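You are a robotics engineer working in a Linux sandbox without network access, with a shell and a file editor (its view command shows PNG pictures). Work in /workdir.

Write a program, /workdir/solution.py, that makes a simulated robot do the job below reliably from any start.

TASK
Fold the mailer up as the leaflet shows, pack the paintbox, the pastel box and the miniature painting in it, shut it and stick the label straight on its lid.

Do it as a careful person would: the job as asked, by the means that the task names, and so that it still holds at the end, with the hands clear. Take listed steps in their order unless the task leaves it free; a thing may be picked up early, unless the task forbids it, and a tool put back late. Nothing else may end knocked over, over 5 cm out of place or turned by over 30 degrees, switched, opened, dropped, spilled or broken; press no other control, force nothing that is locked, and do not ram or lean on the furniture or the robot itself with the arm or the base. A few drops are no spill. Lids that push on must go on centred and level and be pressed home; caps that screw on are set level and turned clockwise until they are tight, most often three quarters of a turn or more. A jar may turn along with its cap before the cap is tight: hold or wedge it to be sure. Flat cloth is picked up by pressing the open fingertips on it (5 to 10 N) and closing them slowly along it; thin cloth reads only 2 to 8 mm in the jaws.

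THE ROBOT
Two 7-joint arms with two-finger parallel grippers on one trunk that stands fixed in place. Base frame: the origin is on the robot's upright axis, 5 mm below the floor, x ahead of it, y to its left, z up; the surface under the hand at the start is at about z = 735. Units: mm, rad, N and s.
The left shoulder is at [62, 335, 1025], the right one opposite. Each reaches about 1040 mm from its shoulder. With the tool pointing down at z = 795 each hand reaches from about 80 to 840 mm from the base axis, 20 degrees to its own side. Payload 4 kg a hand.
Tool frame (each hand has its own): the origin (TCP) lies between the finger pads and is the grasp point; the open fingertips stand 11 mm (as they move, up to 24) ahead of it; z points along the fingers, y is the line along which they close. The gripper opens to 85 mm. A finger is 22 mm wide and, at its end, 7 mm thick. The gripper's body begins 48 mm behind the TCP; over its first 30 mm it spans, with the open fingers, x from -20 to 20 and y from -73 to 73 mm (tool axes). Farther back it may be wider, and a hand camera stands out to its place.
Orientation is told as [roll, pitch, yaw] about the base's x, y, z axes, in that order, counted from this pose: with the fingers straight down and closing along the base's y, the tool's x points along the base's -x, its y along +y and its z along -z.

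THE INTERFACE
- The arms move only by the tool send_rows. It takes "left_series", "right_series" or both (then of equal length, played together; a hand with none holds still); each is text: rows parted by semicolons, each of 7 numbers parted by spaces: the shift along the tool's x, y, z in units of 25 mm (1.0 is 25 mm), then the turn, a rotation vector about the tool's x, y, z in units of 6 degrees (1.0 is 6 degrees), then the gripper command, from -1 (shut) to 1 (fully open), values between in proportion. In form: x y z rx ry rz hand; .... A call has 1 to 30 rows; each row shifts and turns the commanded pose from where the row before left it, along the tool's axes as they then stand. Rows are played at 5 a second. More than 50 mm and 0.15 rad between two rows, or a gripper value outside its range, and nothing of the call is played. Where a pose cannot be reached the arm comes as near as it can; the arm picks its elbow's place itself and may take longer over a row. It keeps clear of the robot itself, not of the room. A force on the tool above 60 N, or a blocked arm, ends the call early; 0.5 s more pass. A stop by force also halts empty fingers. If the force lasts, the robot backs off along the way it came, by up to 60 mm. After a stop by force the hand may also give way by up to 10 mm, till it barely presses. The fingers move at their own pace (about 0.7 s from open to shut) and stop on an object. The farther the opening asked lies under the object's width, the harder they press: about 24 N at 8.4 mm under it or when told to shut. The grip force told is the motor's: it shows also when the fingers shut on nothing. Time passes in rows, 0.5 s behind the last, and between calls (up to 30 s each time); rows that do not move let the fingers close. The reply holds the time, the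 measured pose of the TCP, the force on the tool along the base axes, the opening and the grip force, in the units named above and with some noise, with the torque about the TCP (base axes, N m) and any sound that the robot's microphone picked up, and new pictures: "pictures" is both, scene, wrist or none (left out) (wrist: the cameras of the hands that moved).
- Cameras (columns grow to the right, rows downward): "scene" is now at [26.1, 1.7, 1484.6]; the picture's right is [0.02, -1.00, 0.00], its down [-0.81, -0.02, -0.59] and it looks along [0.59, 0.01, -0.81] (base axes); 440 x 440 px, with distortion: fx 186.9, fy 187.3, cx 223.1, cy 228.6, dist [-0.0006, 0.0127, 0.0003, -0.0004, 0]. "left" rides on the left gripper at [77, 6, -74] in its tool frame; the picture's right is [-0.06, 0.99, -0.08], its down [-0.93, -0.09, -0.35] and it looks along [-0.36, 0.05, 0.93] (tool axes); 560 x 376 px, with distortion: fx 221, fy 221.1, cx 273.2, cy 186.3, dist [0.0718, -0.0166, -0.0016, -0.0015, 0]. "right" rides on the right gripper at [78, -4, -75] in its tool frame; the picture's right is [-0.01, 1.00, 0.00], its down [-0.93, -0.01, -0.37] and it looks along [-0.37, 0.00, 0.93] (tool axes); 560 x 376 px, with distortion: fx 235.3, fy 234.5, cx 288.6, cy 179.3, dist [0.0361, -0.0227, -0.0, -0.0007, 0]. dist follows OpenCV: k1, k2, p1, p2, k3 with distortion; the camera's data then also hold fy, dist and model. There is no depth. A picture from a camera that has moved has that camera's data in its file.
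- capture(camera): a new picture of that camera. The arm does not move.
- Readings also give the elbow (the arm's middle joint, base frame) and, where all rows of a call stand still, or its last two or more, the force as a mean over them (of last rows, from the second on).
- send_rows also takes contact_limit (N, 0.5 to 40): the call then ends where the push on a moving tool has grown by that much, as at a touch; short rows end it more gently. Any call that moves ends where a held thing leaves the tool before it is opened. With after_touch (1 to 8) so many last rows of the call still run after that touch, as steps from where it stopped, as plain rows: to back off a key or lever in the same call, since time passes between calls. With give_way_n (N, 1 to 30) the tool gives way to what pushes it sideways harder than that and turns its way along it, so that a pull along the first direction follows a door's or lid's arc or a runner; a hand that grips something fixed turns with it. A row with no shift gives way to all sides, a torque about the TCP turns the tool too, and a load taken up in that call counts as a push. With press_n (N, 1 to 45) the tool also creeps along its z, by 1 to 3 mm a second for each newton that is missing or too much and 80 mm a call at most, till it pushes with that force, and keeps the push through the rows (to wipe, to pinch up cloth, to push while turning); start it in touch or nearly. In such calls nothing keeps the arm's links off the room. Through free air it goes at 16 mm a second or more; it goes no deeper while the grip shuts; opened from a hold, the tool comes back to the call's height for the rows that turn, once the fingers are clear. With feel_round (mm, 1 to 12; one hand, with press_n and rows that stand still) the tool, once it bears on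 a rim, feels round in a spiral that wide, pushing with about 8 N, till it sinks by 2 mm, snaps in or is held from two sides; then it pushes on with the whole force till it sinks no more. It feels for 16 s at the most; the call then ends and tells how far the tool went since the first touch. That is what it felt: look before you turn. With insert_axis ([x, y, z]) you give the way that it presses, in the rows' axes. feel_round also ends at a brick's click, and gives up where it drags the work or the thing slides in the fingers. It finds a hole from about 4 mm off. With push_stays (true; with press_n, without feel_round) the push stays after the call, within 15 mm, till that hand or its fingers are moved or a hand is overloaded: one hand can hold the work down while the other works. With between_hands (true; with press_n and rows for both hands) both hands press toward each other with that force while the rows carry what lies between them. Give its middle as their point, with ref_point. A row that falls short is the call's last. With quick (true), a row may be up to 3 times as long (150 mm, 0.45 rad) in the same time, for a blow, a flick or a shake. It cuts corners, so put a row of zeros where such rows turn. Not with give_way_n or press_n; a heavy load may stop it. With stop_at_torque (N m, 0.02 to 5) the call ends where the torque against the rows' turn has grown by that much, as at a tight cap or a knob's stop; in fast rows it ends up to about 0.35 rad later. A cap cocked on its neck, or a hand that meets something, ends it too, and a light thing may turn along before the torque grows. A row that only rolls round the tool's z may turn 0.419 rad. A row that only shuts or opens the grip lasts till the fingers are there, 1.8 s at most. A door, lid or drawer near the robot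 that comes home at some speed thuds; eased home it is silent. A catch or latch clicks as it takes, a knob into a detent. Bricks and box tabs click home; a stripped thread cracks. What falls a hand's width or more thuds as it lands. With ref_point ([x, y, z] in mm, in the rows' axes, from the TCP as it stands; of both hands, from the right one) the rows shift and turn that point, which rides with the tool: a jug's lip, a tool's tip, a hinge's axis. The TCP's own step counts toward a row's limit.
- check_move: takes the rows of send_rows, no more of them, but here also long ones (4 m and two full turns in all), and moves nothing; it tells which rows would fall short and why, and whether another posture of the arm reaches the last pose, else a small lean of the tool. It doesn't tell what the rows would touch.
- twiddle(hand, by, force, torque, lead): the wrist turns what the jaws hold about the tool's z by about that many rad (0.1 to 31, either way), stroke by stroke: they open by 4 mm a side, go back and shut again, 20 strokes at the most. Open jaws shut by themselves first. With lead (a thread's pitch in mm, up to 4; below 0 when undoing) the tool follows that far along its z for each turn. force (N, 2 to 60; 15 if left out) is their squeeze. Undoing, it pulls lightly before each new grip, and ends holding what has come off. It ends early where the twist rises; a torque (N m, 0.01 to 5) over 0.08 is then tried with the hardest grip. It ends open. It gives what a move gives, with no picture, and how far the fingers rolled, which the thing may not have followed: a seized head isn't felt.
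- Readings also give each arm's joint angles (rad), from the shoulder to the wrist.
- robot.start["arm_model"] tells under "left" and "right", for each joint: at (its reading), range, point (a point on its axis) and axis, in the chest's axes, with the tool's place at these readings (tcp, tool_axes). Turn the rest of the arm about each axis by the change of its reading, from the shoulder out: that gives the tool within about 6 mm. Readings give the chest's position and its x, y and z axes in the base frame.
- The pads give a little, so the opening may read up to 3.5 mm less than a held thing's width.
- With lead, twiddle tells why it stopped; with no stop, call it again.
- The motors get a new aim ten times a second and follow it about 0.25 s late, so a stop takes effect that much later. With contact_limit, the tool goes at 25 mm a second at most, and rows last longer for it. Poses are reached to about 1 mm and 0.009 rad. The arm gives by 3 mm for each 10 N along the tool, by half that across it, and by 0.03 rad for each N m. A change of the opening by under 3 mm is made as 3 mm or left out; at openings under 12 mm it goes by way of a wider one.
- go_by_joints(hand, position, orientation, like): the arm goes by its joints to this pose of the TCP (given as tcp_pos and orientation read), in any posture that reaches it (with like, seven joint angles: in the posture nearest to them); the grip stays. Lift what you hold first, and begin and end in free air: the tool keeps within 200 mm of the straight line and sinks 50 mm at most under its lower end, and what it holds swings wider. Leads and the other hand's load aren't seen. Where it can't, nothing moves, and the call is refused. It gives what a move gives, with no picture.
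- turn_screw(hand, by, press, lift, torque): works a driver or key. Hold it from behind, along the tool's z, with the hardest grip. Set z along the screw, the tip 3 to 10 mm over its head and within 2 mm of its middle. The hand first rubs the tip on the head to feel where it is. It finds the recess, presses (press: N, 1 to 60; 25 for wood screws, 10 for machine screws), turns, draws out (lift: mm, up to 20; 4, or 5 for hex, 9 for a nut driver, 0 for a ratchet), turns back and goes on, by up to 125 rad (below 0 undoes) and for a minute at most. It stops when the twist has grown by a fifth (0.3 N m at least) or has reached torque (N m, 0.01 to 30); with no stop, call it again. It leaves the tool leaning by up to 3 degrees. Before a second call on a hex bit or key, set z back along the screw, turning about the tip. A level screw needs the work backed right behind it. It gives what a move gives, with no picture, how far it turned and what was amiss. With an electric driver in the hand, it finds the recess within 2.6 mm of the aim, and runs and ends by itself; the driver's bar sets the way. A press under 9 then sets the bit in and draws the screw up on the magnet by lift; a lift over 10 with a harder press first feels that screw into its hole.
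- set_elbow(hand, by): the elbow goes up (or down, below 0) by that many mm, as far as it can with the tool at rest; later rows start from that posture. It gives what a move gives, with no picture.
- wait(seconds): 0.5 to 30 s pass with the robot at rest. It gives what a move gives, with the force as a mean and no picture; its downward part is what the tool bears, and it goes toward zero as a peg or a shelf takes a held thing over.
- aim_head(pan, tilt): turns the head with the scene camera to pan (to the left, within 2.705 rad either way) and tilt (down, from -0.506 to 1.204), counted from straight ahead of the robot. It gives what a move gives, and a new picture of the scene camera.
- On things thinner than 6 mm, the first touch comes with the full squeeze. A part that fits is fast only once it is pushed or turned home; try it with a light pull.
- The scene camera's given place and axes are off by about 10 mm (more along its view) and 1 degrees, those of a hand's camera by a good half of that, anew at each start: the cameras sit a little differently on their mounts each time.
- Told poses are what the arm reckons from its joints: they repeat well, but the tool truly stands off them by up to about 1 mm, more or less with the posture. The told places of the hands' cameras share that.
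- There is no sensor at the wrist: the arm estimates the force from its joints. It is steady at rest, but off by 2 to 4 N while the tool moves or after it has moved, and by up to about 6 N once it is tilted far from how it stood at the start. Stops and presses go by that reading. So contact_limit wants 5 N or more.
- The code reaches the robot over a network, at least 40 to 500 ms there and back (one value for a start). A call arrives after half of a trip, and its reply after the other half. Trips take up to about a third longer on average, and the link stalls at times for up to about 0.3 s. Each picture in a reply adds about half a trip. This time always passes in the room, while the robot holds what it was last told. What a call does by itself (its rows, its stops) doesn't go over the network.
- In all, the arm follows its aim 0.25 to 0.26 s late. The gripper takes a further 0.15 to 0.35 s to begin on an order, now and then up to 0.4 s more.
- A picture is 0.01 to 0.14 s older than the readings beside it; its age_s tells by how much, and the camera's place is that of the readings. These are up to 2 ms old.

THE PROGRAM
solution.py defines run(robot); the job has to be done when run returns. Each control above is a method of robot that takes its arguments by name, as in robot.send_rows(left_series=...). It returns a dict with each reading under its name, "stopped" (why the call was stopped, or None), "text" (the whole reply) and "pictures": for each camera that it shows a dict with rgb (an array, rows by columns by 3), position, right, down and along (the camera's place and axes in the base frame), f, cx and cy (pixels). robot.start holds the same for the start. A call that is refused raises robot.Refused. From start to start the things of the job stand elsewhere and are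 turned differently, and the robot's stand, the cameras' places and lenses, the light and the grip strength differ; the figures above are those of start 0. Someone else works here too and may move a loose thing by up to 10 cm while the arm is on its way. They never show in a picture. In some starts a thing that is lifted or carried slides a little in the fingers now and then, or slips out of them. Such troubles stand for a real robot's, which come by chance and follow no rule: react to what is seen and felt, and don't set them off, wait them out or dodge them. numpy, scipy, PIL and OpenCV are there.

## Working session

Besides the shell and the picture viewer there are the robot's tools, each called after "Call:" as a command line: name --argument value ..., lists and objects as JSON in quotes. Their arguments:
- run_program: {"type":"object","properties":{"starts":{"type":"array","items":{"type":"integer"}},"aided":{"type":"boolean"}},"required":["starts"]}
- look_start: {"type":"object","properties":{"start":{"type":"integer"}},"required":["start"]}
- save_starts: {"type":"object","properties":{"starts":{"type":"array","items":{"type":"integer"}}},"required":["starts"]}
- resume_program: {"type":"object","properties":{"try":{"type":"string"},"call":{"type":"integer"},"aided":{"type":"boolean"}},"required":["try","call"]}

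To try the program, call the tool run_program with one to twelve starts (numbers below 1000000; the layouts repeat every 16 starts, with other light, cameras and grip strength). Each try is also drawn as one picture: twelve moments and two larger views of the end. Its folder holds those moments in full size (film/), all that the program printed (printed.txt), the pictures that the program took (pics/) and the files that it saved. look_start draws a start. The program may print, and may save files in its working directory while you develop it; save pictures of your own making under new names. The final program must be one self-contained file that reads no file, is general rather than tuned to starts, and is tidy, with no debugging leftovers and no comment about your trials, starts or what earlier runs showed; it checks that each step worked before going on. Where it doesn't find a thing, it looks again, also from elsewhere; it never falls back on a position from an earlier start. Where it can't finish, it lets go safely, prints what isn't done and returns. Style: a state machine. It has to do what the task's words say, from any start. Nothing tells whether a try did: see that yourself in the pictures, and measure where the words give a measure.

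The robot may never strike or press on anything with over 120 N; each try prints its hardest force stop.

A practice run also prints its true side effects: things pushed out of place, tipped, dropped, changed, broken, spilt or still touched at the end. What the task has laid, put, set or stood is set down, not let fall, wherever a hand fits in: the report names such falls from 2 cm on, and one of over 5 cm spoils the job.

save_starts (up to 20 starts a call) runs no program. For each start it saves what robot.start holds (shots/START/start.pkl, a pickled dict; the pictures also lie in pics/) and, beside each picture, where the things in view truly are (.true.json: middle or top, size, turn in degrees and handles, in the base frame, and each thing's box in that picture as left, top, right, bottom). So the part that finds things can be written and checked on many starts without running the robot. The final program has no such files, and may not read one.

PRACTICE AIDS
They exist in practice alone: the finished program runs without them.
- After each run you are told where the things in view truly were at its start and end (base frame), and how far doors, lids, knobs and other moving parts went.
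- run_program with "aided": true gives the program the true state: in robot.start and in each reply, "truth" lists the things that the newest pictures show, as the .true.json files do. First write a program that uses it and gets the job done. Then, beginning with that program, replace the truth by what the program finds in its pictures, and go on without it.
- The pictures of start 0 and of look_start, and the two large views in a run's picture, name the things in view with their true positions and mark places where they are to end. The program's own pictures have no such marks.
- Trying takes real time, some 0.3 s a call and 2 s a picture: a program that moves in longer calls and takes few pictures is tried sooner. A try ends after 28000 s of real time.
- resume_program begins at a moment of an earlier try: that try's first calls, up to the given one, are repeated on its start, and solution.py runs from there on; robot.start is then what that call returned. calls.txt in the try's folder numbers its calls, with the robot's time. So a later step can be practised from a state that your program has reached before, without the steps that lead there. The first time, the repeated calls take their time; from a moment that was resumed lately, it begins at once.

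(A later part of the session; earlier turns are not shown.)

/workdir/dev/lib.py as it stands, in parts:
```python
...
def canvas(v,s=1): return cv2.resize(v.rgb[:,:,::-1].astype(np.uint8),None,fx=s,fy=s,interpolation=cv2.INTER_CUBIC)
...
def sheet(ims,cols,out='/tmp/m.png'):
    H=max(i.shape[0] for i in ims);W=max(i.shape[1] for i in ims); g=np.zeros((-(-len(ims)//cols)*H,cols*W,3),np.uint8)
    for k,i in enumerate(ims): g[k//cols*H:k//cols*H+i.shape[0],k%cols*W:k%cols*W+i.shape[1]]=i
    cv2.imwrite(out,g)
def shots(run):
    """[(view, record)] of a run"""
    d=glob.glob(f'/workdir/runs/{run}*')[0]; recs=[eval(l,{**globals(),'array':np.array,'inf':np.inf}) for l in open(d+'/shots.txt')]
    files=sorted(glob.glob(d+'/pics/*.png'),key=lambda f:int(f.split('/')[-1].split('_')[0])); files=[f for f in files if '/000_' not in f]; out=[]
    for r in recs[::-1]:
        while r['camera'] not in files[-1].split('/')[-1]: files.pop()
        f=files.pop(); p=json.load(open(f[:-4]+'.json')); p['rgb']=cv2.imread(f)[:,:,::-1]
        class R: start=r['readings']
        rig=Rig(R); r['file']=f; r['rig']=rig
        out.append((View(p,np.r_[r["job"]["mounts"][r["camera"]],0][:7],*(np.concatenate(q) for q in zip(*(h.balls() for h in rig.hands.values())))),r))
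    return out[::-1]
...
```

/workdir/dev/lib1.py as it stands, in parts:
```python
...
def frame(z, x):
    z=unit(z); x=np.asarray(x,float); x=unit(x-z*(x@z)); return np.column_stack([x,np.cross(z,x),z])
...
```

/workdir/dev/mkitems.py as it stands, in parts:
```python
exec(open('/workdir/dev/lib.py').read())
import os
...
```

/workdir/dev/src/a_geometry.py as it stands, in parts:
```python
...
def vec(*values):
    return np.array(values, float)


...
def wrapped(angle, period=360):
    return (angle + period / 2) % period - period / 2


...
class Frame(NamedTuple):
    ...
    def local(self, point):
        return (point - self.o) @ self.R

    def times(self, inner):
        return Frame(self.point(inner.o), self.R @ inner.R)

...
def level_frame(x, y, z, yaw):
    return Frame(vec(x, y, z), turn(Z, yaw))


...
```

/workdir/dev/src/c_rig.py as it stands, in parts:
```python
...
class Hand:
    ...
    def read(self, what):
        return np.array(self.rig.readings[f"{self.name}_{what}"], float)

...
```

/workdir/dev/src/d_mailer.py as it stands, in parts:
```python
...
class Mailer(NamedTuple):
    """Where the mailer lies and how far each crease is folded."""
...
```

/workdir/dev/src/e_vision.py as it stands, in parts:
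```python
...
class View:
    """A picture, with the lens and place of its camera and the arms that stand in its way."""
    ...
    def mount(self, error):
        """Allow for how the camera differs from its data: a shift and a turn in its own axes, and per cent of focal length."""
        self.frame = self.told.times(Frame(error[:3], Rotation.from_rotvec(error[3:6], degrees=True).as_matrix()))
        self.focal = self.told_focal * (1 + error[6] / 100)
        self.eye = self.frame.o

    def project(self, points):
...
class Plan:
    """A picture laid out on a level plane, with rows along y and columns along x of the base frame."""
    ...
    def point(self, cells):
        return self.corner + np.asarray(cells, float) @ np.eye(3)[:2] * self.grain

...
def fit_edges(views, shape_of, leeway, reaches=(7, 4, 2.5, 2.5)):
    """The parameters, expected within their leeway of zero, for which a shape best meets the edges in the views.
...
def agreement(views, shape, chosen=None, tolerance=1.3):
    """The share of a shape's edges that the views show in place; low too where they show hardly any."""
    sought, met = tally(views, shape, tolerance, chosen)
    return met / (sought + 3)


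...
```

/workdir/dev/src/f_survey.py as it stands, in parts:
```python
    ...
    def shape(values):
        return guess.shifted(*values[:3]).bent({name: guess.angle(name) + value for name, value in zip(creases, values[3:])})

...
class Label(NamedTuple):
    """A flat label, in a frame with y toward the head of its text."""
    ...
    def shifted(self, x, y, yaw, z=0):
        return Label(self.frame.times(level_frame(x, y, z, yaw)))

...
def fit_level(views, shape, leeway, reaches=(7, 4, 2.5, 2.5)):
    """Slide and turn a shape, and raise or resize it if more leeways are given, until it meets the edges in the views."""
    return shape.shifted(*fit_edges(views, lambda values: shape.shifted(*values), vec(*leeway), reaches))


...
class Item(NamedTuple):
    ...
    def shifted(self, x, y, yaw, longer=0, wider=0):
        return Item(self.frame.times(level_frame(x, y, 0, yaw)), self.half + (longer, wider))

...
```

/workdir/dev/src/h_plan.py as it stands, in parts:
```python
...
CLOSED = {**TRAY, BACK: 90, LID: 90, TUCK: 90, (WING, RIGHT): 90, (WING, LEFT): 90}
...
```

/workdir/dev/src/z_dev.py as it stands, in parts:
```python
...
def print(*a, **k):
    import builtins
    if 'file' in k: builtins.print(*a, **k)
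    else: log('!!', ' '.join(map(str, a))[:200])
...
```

View /workdir/runs/083_start169/film.png

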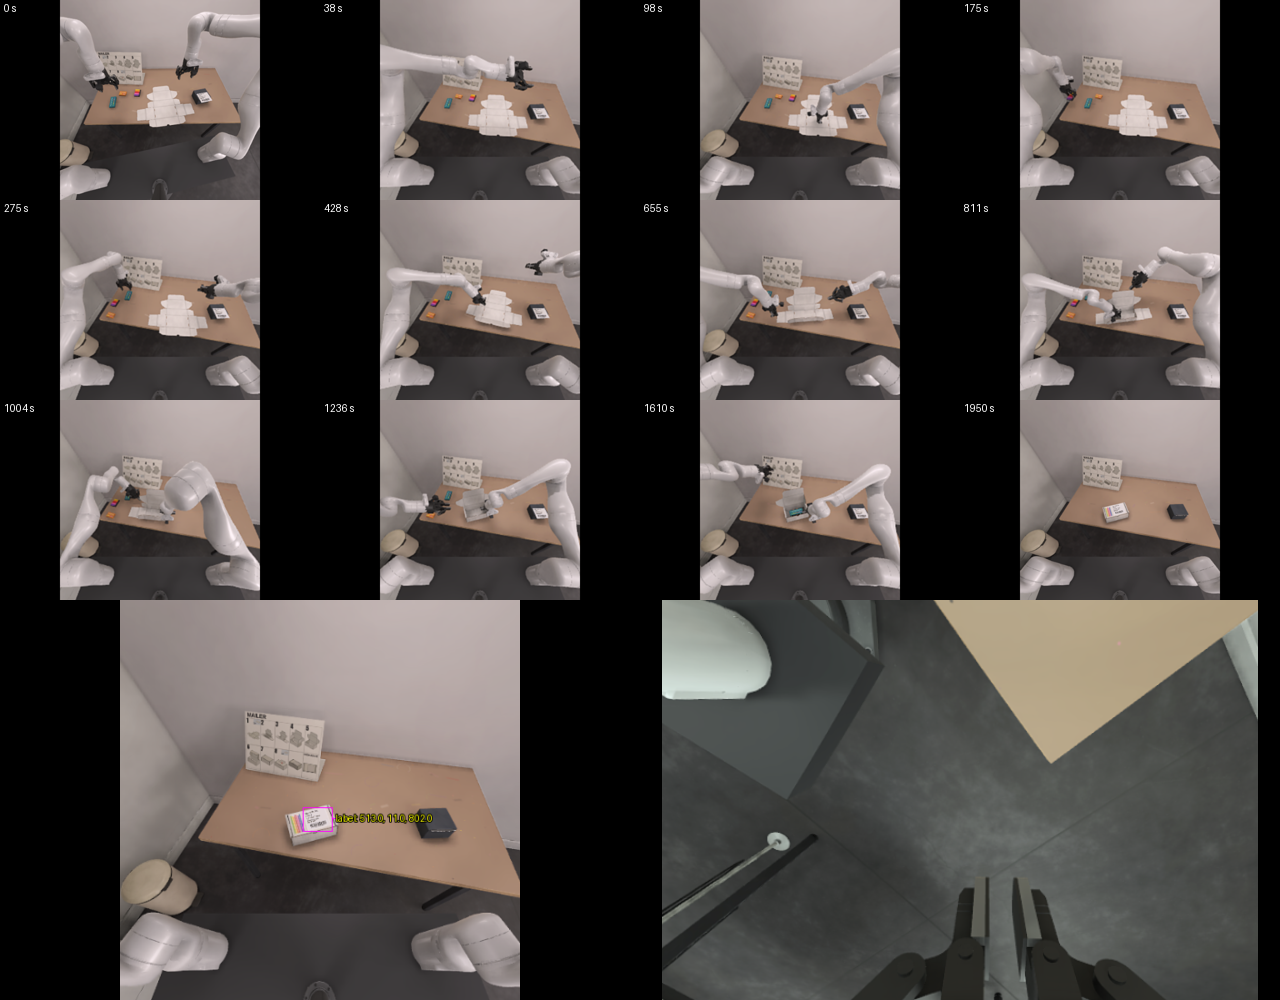

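```bash
cd /workdir; cat > dev/ends.py <<'E'
import glob,sys,cv2,json,numpy as np
exec(open('/workdir/dev/lib.py').read())
ims=[];sc=[]
for d in sorted(glob.glob(f'/workdir/runs/{sys.argv[1]}_*')):
    fs=sorted(glob.glob(d+'/pics/*.png'),key=lambda f:int(f.split('/')[-1].split('_')[0]))
    a=cv2.imread(fs[-2])[60:270,160:420]; a=cv2.resize(a,None,fx=1.7,fy=1.7,interpolation=cv2.INTER_CUBIC)
    cv2.putText(a,d[-3:],(5,25),0,0.8,(0,255,255),2); ims.append(a)
    s=cv2.imread(sorted(glob.glob(d+'/film/*.png'))[-1]); H,W=s.shape[:2]; s=cv2.resize(s[int(H*.22):int(H*.72)],(442,221)); cv2.putText(s,d[-3:],(5,25),0,0.8,(0,255,255),2); sc.append(s)
sheet(ims,4); sheet(sc,4,'/tmp/n.png')
E
python3 dev/ends.py 083
```

```text
(no output)
```

View /tmp/m.png

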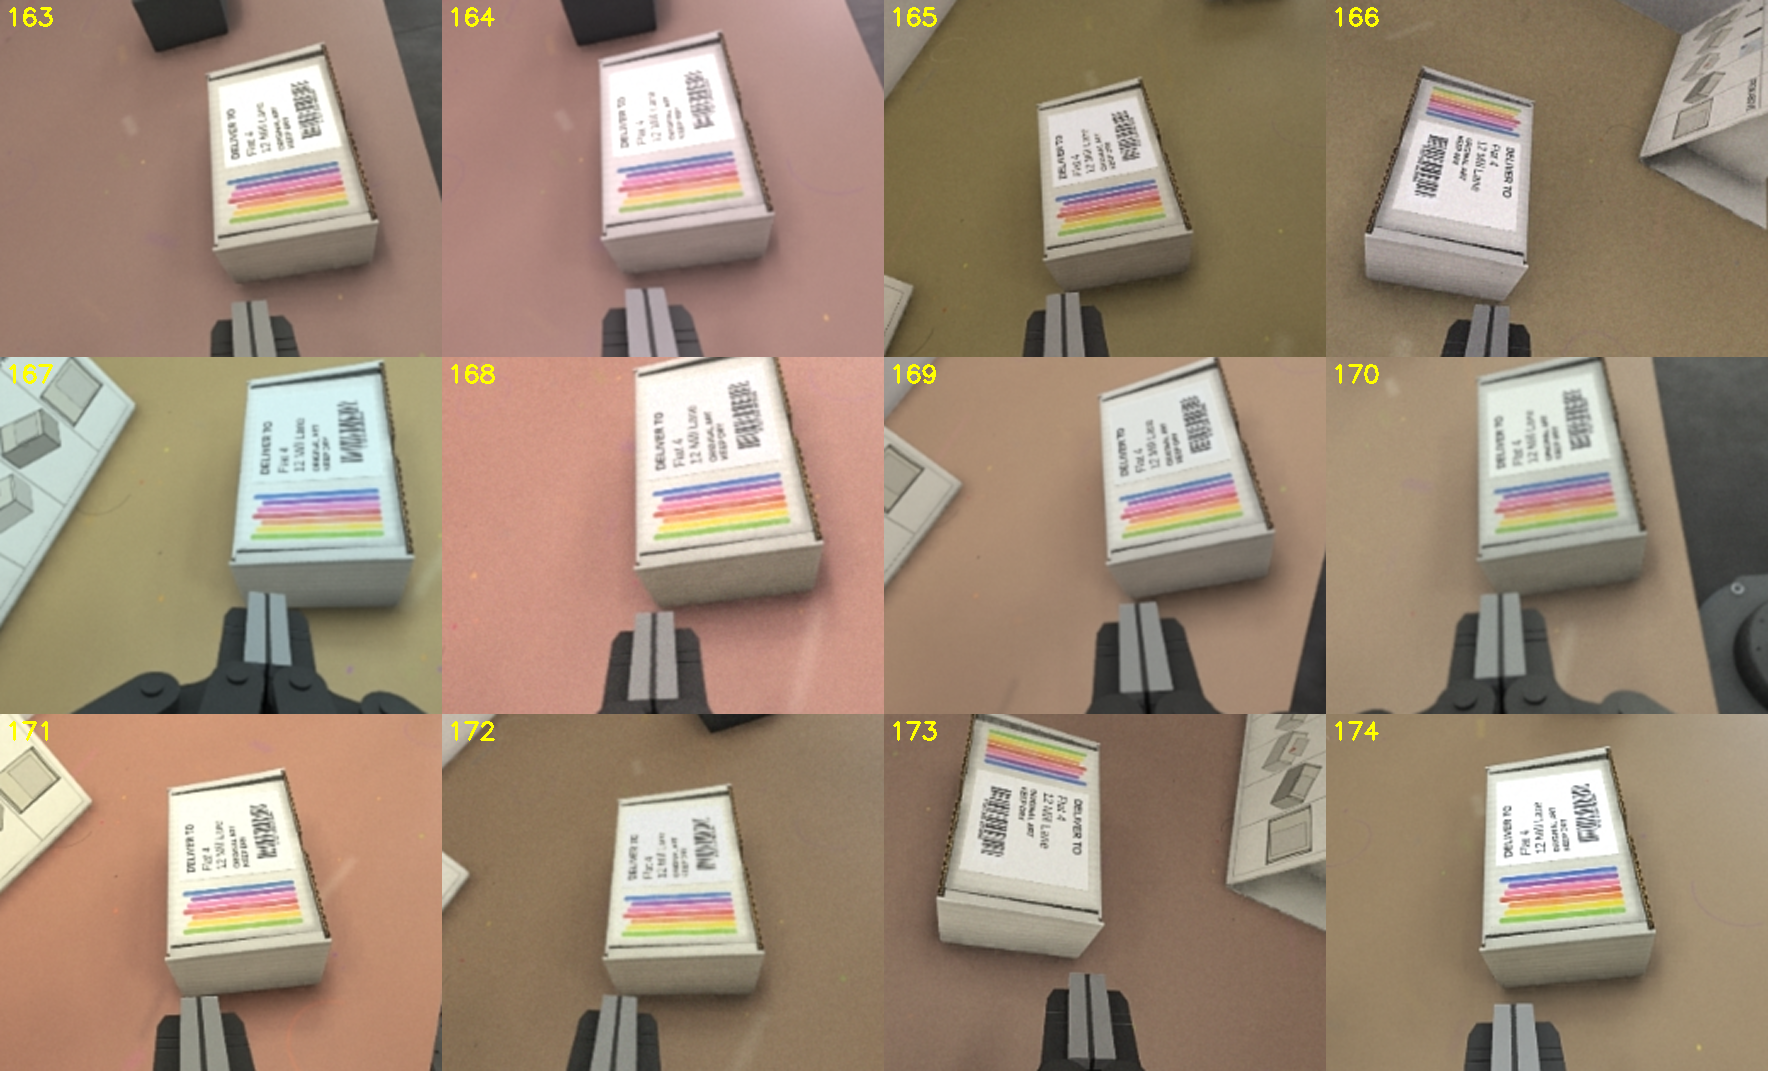

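View /tmp/n.png

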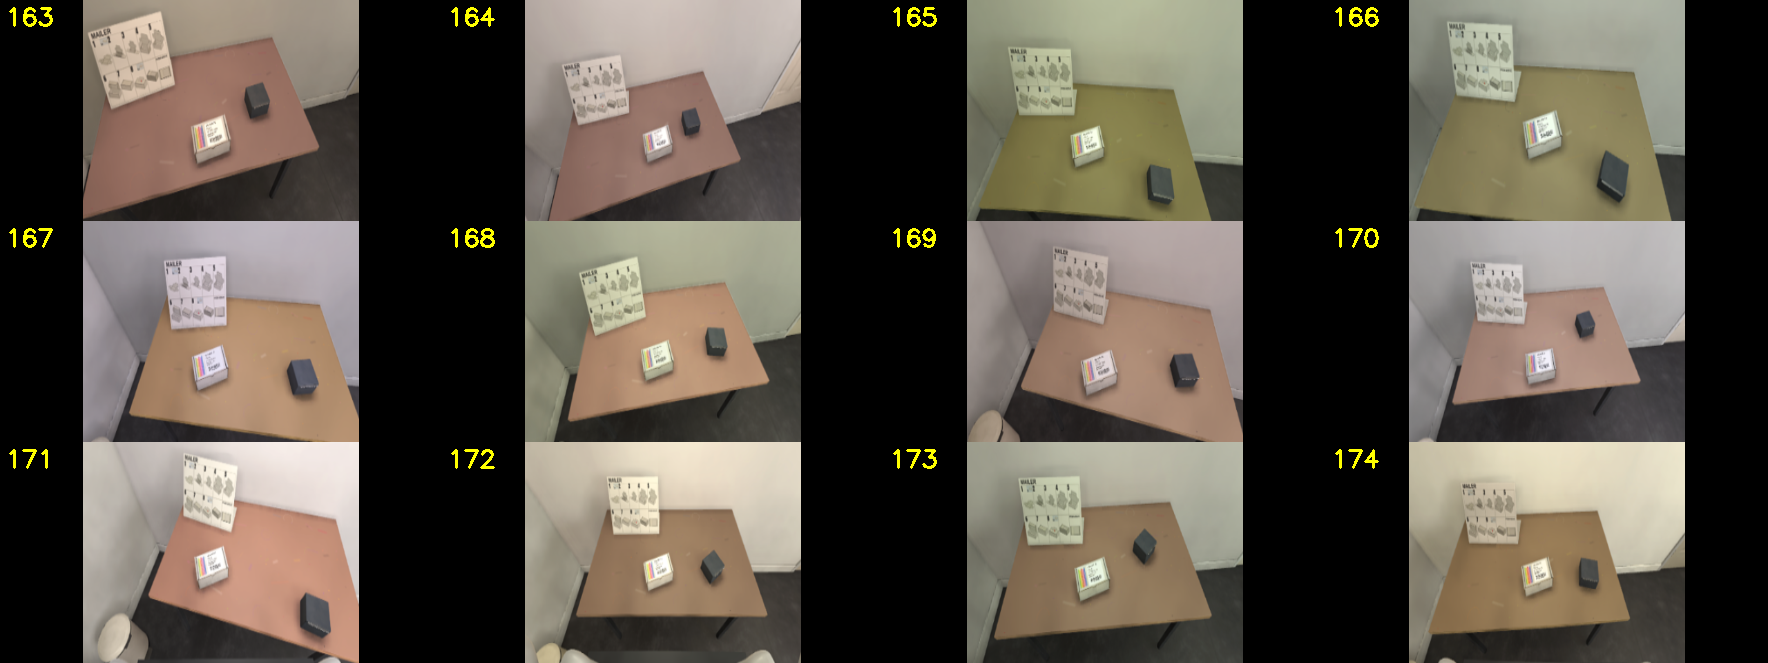

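```bash
cd /workdir && ls runs/083_start169/pics/*.png | sed 's/.*\///;s/.png//' | sort -n | tr '\n' ' '; cat runs/083_start169/pics/965_left.json
```

```text
000_left 000_right 000_scene 005_scene 007_scene 008_scene 017_left 021_left 028_left 035_right 047_right 050_right 075_scene 076_scene 077_scene 083_left 087_left 111_left 117_left 140_left 143_left 166_right 172_right 190_right 193_right 207_right 212_right 219_right 222_right 260_right 263_right 279_right 282_right 313_right 316_right 327_right 330_right 348_right 351_right 373_right 376_right 379_right 383_right 401_right 404_right 417_right 420_right 428_right 431_right 444_right 447_right 458_right 461_right 464_right 467_right 490_right 493_right 496_right 500_right 548_left 551_left 559_left 565_left 569_left 572_left 593_left 596_left 609_left 612_left 616_left 619_left 670_left 673_left 693_left 696_left 702_right 705_right 710_left 715_left 729_left 732_left 735_left 738_left 741_left 765_left 769_left 772_left 775_left 798_left 801_left 805_left 813_left 836_left 839_left 846_right 850_right 866_right 869_right 885_left 888_left 900_left 906_left 910_left 913_left 928_left 931_left 940_left 943_left 961_left 965_left 970_right 974_right 1042_left 1045_left {"position": [376.4, 138.9, 1088.4], "right": [-0.8356, 0.104, -0.5394], "down": [0.1222, 0.9925, 0.002], "along": [0.5355, -0.0642, -0.8421], "f": 204.5, "cx": 291.4, "cy": 180.1, "fy": 204.4, "dist": [0.0759, -0.0069, -0.0001, 0.0012, 0], "model": "radial", "age_s": 0.032}
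```

```bash
cd /workdir && cat > dev/check.py <<'E'
exec(open('/workdir/dev/lib.py').read())
T=eval(sys.argv[2]); ims=[]
def load(f):
    p=json.load(open(f[:-4]+'.json')); p['rgb']=cv2.imread(f)[:,:,::-1]; return View(p,np.zeros(7),np.zeros((0,3)),np.zeros(0))
for n,(x,y,z,yaw) in T.items():
    fs=sorted(glob.glob(f'/workdir/runs/{sys.argv[1]}_start{n}/pics/*.png'),key=lambda f:int(f.split('/')[-1].split('_')[0]))
    V=[load(f) for f in fs[-2:]]; g=Mailer(level_frame(x,y,z-71.5,yaw),CLOSED).shifted(-22,0,0)
    def shape(v):
        for w in V: w.mount(v[3:])
        return g.shifted(*v[:3])
    val=fit_edges(V,shape,vec(8,8,5,5,5,10,.7,.7,.7,.3),(14,8,4,2.5,2.5)); m=shape(val)
    l=fit_level(V,Label(m.frame.times(level_frame(22,0,72,0))),(8,8,5),(4,2.5,2))
    print(n,'agree %.2f'%agreement(V,m),'true label - fitted mailer %.1f'%wrapped(yaw-m.frame.yaw),'| in picture %.1f'%wrapped(l.frame.yaw-m.frame.yaw),m.frame.local(l.frame.o)[:2],'%.2f'%agreement(V,l))
    row=[]
    for name,test in (('p',lambda r,g,b:(b-g>.2)&(r-g>.05)),('o',lambda r,g,b:(r-g>.15)&(b-g<-.1)),('t',lambda r,g,b:r-g<-.2)):
        best=(0,None)
        for f in fs[-48:-18]:
            v=load(f); e=m.frame.local(v.eye)
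            if 'scene' in f or not(abs(abs(e[0])-150)<70 and e[1]<-60 and e[2]>330): continue
            P=Plan(v,m.frame.point((0,0,65)),(120,120),2); L=np.log(P.rgb[(abs(m.frame.local(P.points)[...,:2])<(75,42)).all(-1)]+12)
            s=test(*(L-np.median(L,0)).T).mean()
            if s>best[0]: best=(s,v)
        v=best[1]; c=v.project(m.frame.point([(0,0,50)]))[0]
        row.append(cv2.resize(cv2.getRectSubPix(canvas(v),(130,150),tuple(map(float,c))),None,fx=1.45,fy=1.45,interpolation=cv2.INTER_CUBIC))
    im=np.hstack(row); cv2.putText(im,str(n),(5,22),0,0.7,(0,255,255),2); ims.append(np.pad(im,((0,6),(0,14),(0,0))))
sheet(ims,3)
E
python3 dev/check.py 083 "{163:(513,40,793,-74),164:(515,38,791,-74),165:(507,69,808,-73),166:(511,42,792,-73),167:(510,39,799,-74),168:(508,39,799,-73),169:(513,11,802,-73),170:(487,4,795,-81),171:(512,69,811,-73),172:(511,42,794,-72),173:(511,42,799,-74),174:(514,41,800,-73)}"
```

```text
163 agree 0.70 true label - fitted mailer 0.6 | in picture -0.2 [24.2 -1.9] 0.69
164 agree 0.70 true label - fitted mailer -0.2 | in picture 0.4 [22.4 -0.9] 0.28
165 agree 0.80 true label - fitted mailer 0.4 | in picture -0.7 [23.6 -1.2] 0.75
166 agree 0.77 true label - fitted mailer 1.0 | in picture 0.2 [19.8 -1.2] 0.61
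167 agree 0.47 true label - fitted mailer 0.3 | in picture 0.0 [22.  0.] 0.00
168 agree 0.57 true label - fitted mailer -0.3 | in picture -0.3 [21.3  0. ] 0.01
169 agree 0.60 true label - fitted mailer 1.1 | in picture 0.0 [22.  0.] 0.00
170 agree 0.48 true label - fitted mailer -0.1 | in picture -0.1 [23.6 -0. ] 0.01
171 agree 0.78 true label - fitted mailer -0.2 | in picture 1.7 [27.5  0.2] 0.00
172 agree 0.73 true label - fitted mailer 1.2 | in picture -1.6 [34.9 -0.7] 0.24
173 agree 0.74 true label - fitted mailer -1.5 | in picture -0.8 [21.1 -1.7] 0.33
174 agree 0.73 true label - fitted mailer 0.9 | in picture -0.3 [23.7 -0.6] 0.49
```

View /tmp/m.png

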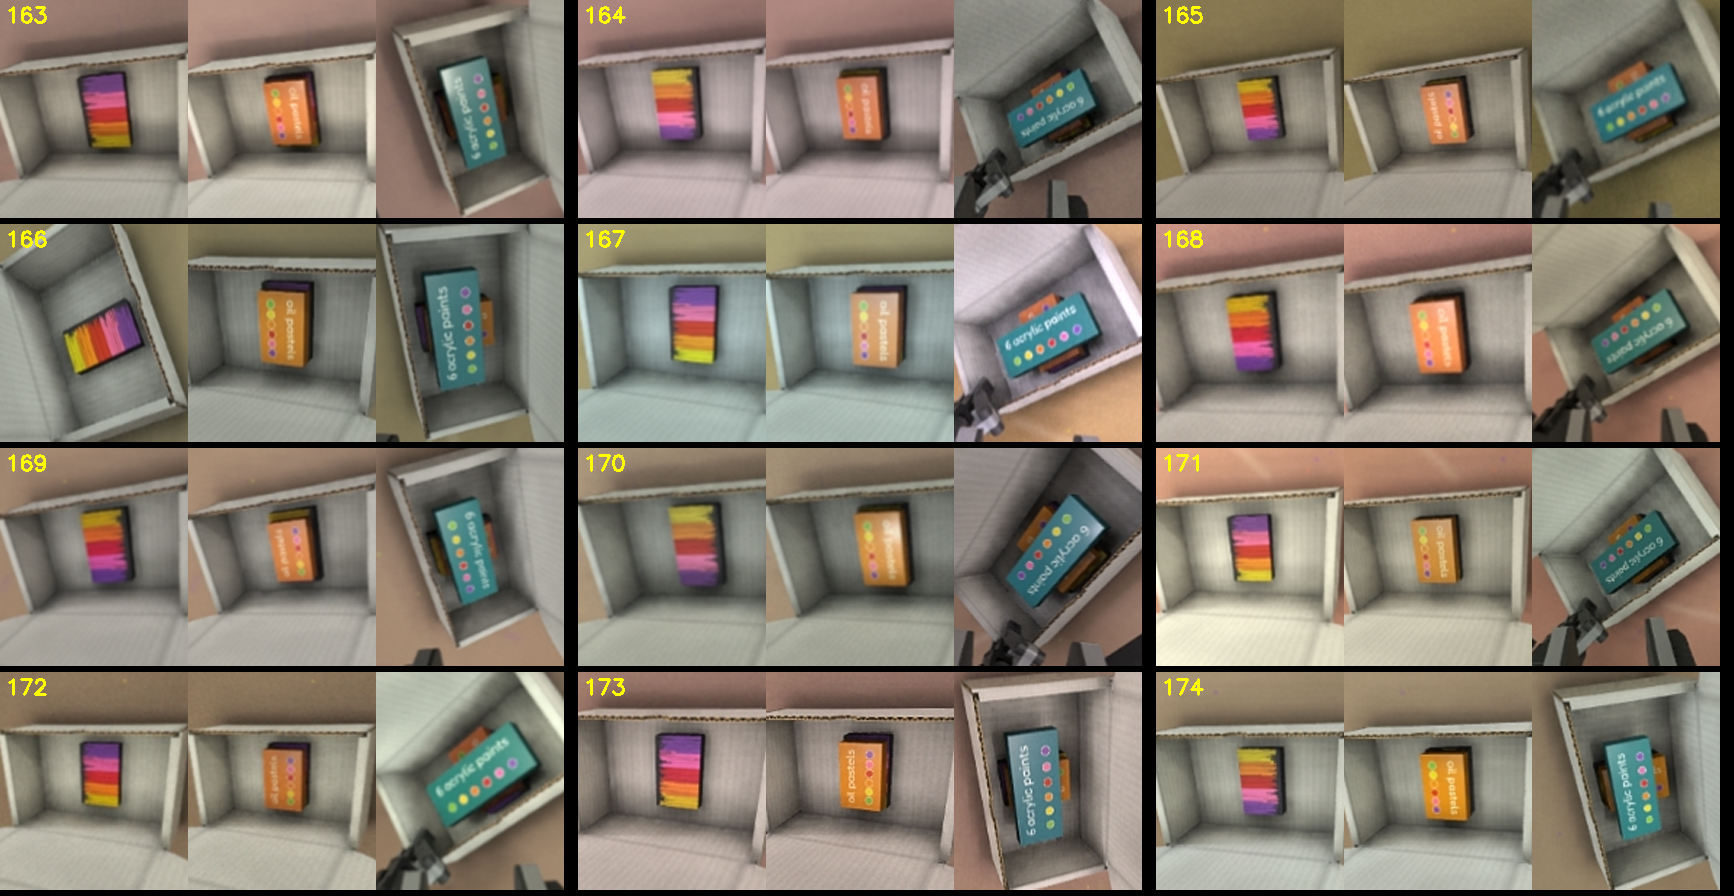

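```bash
cd /workdir; cmp solution.py dev/final_1.py && echo same
```

```text
same
```

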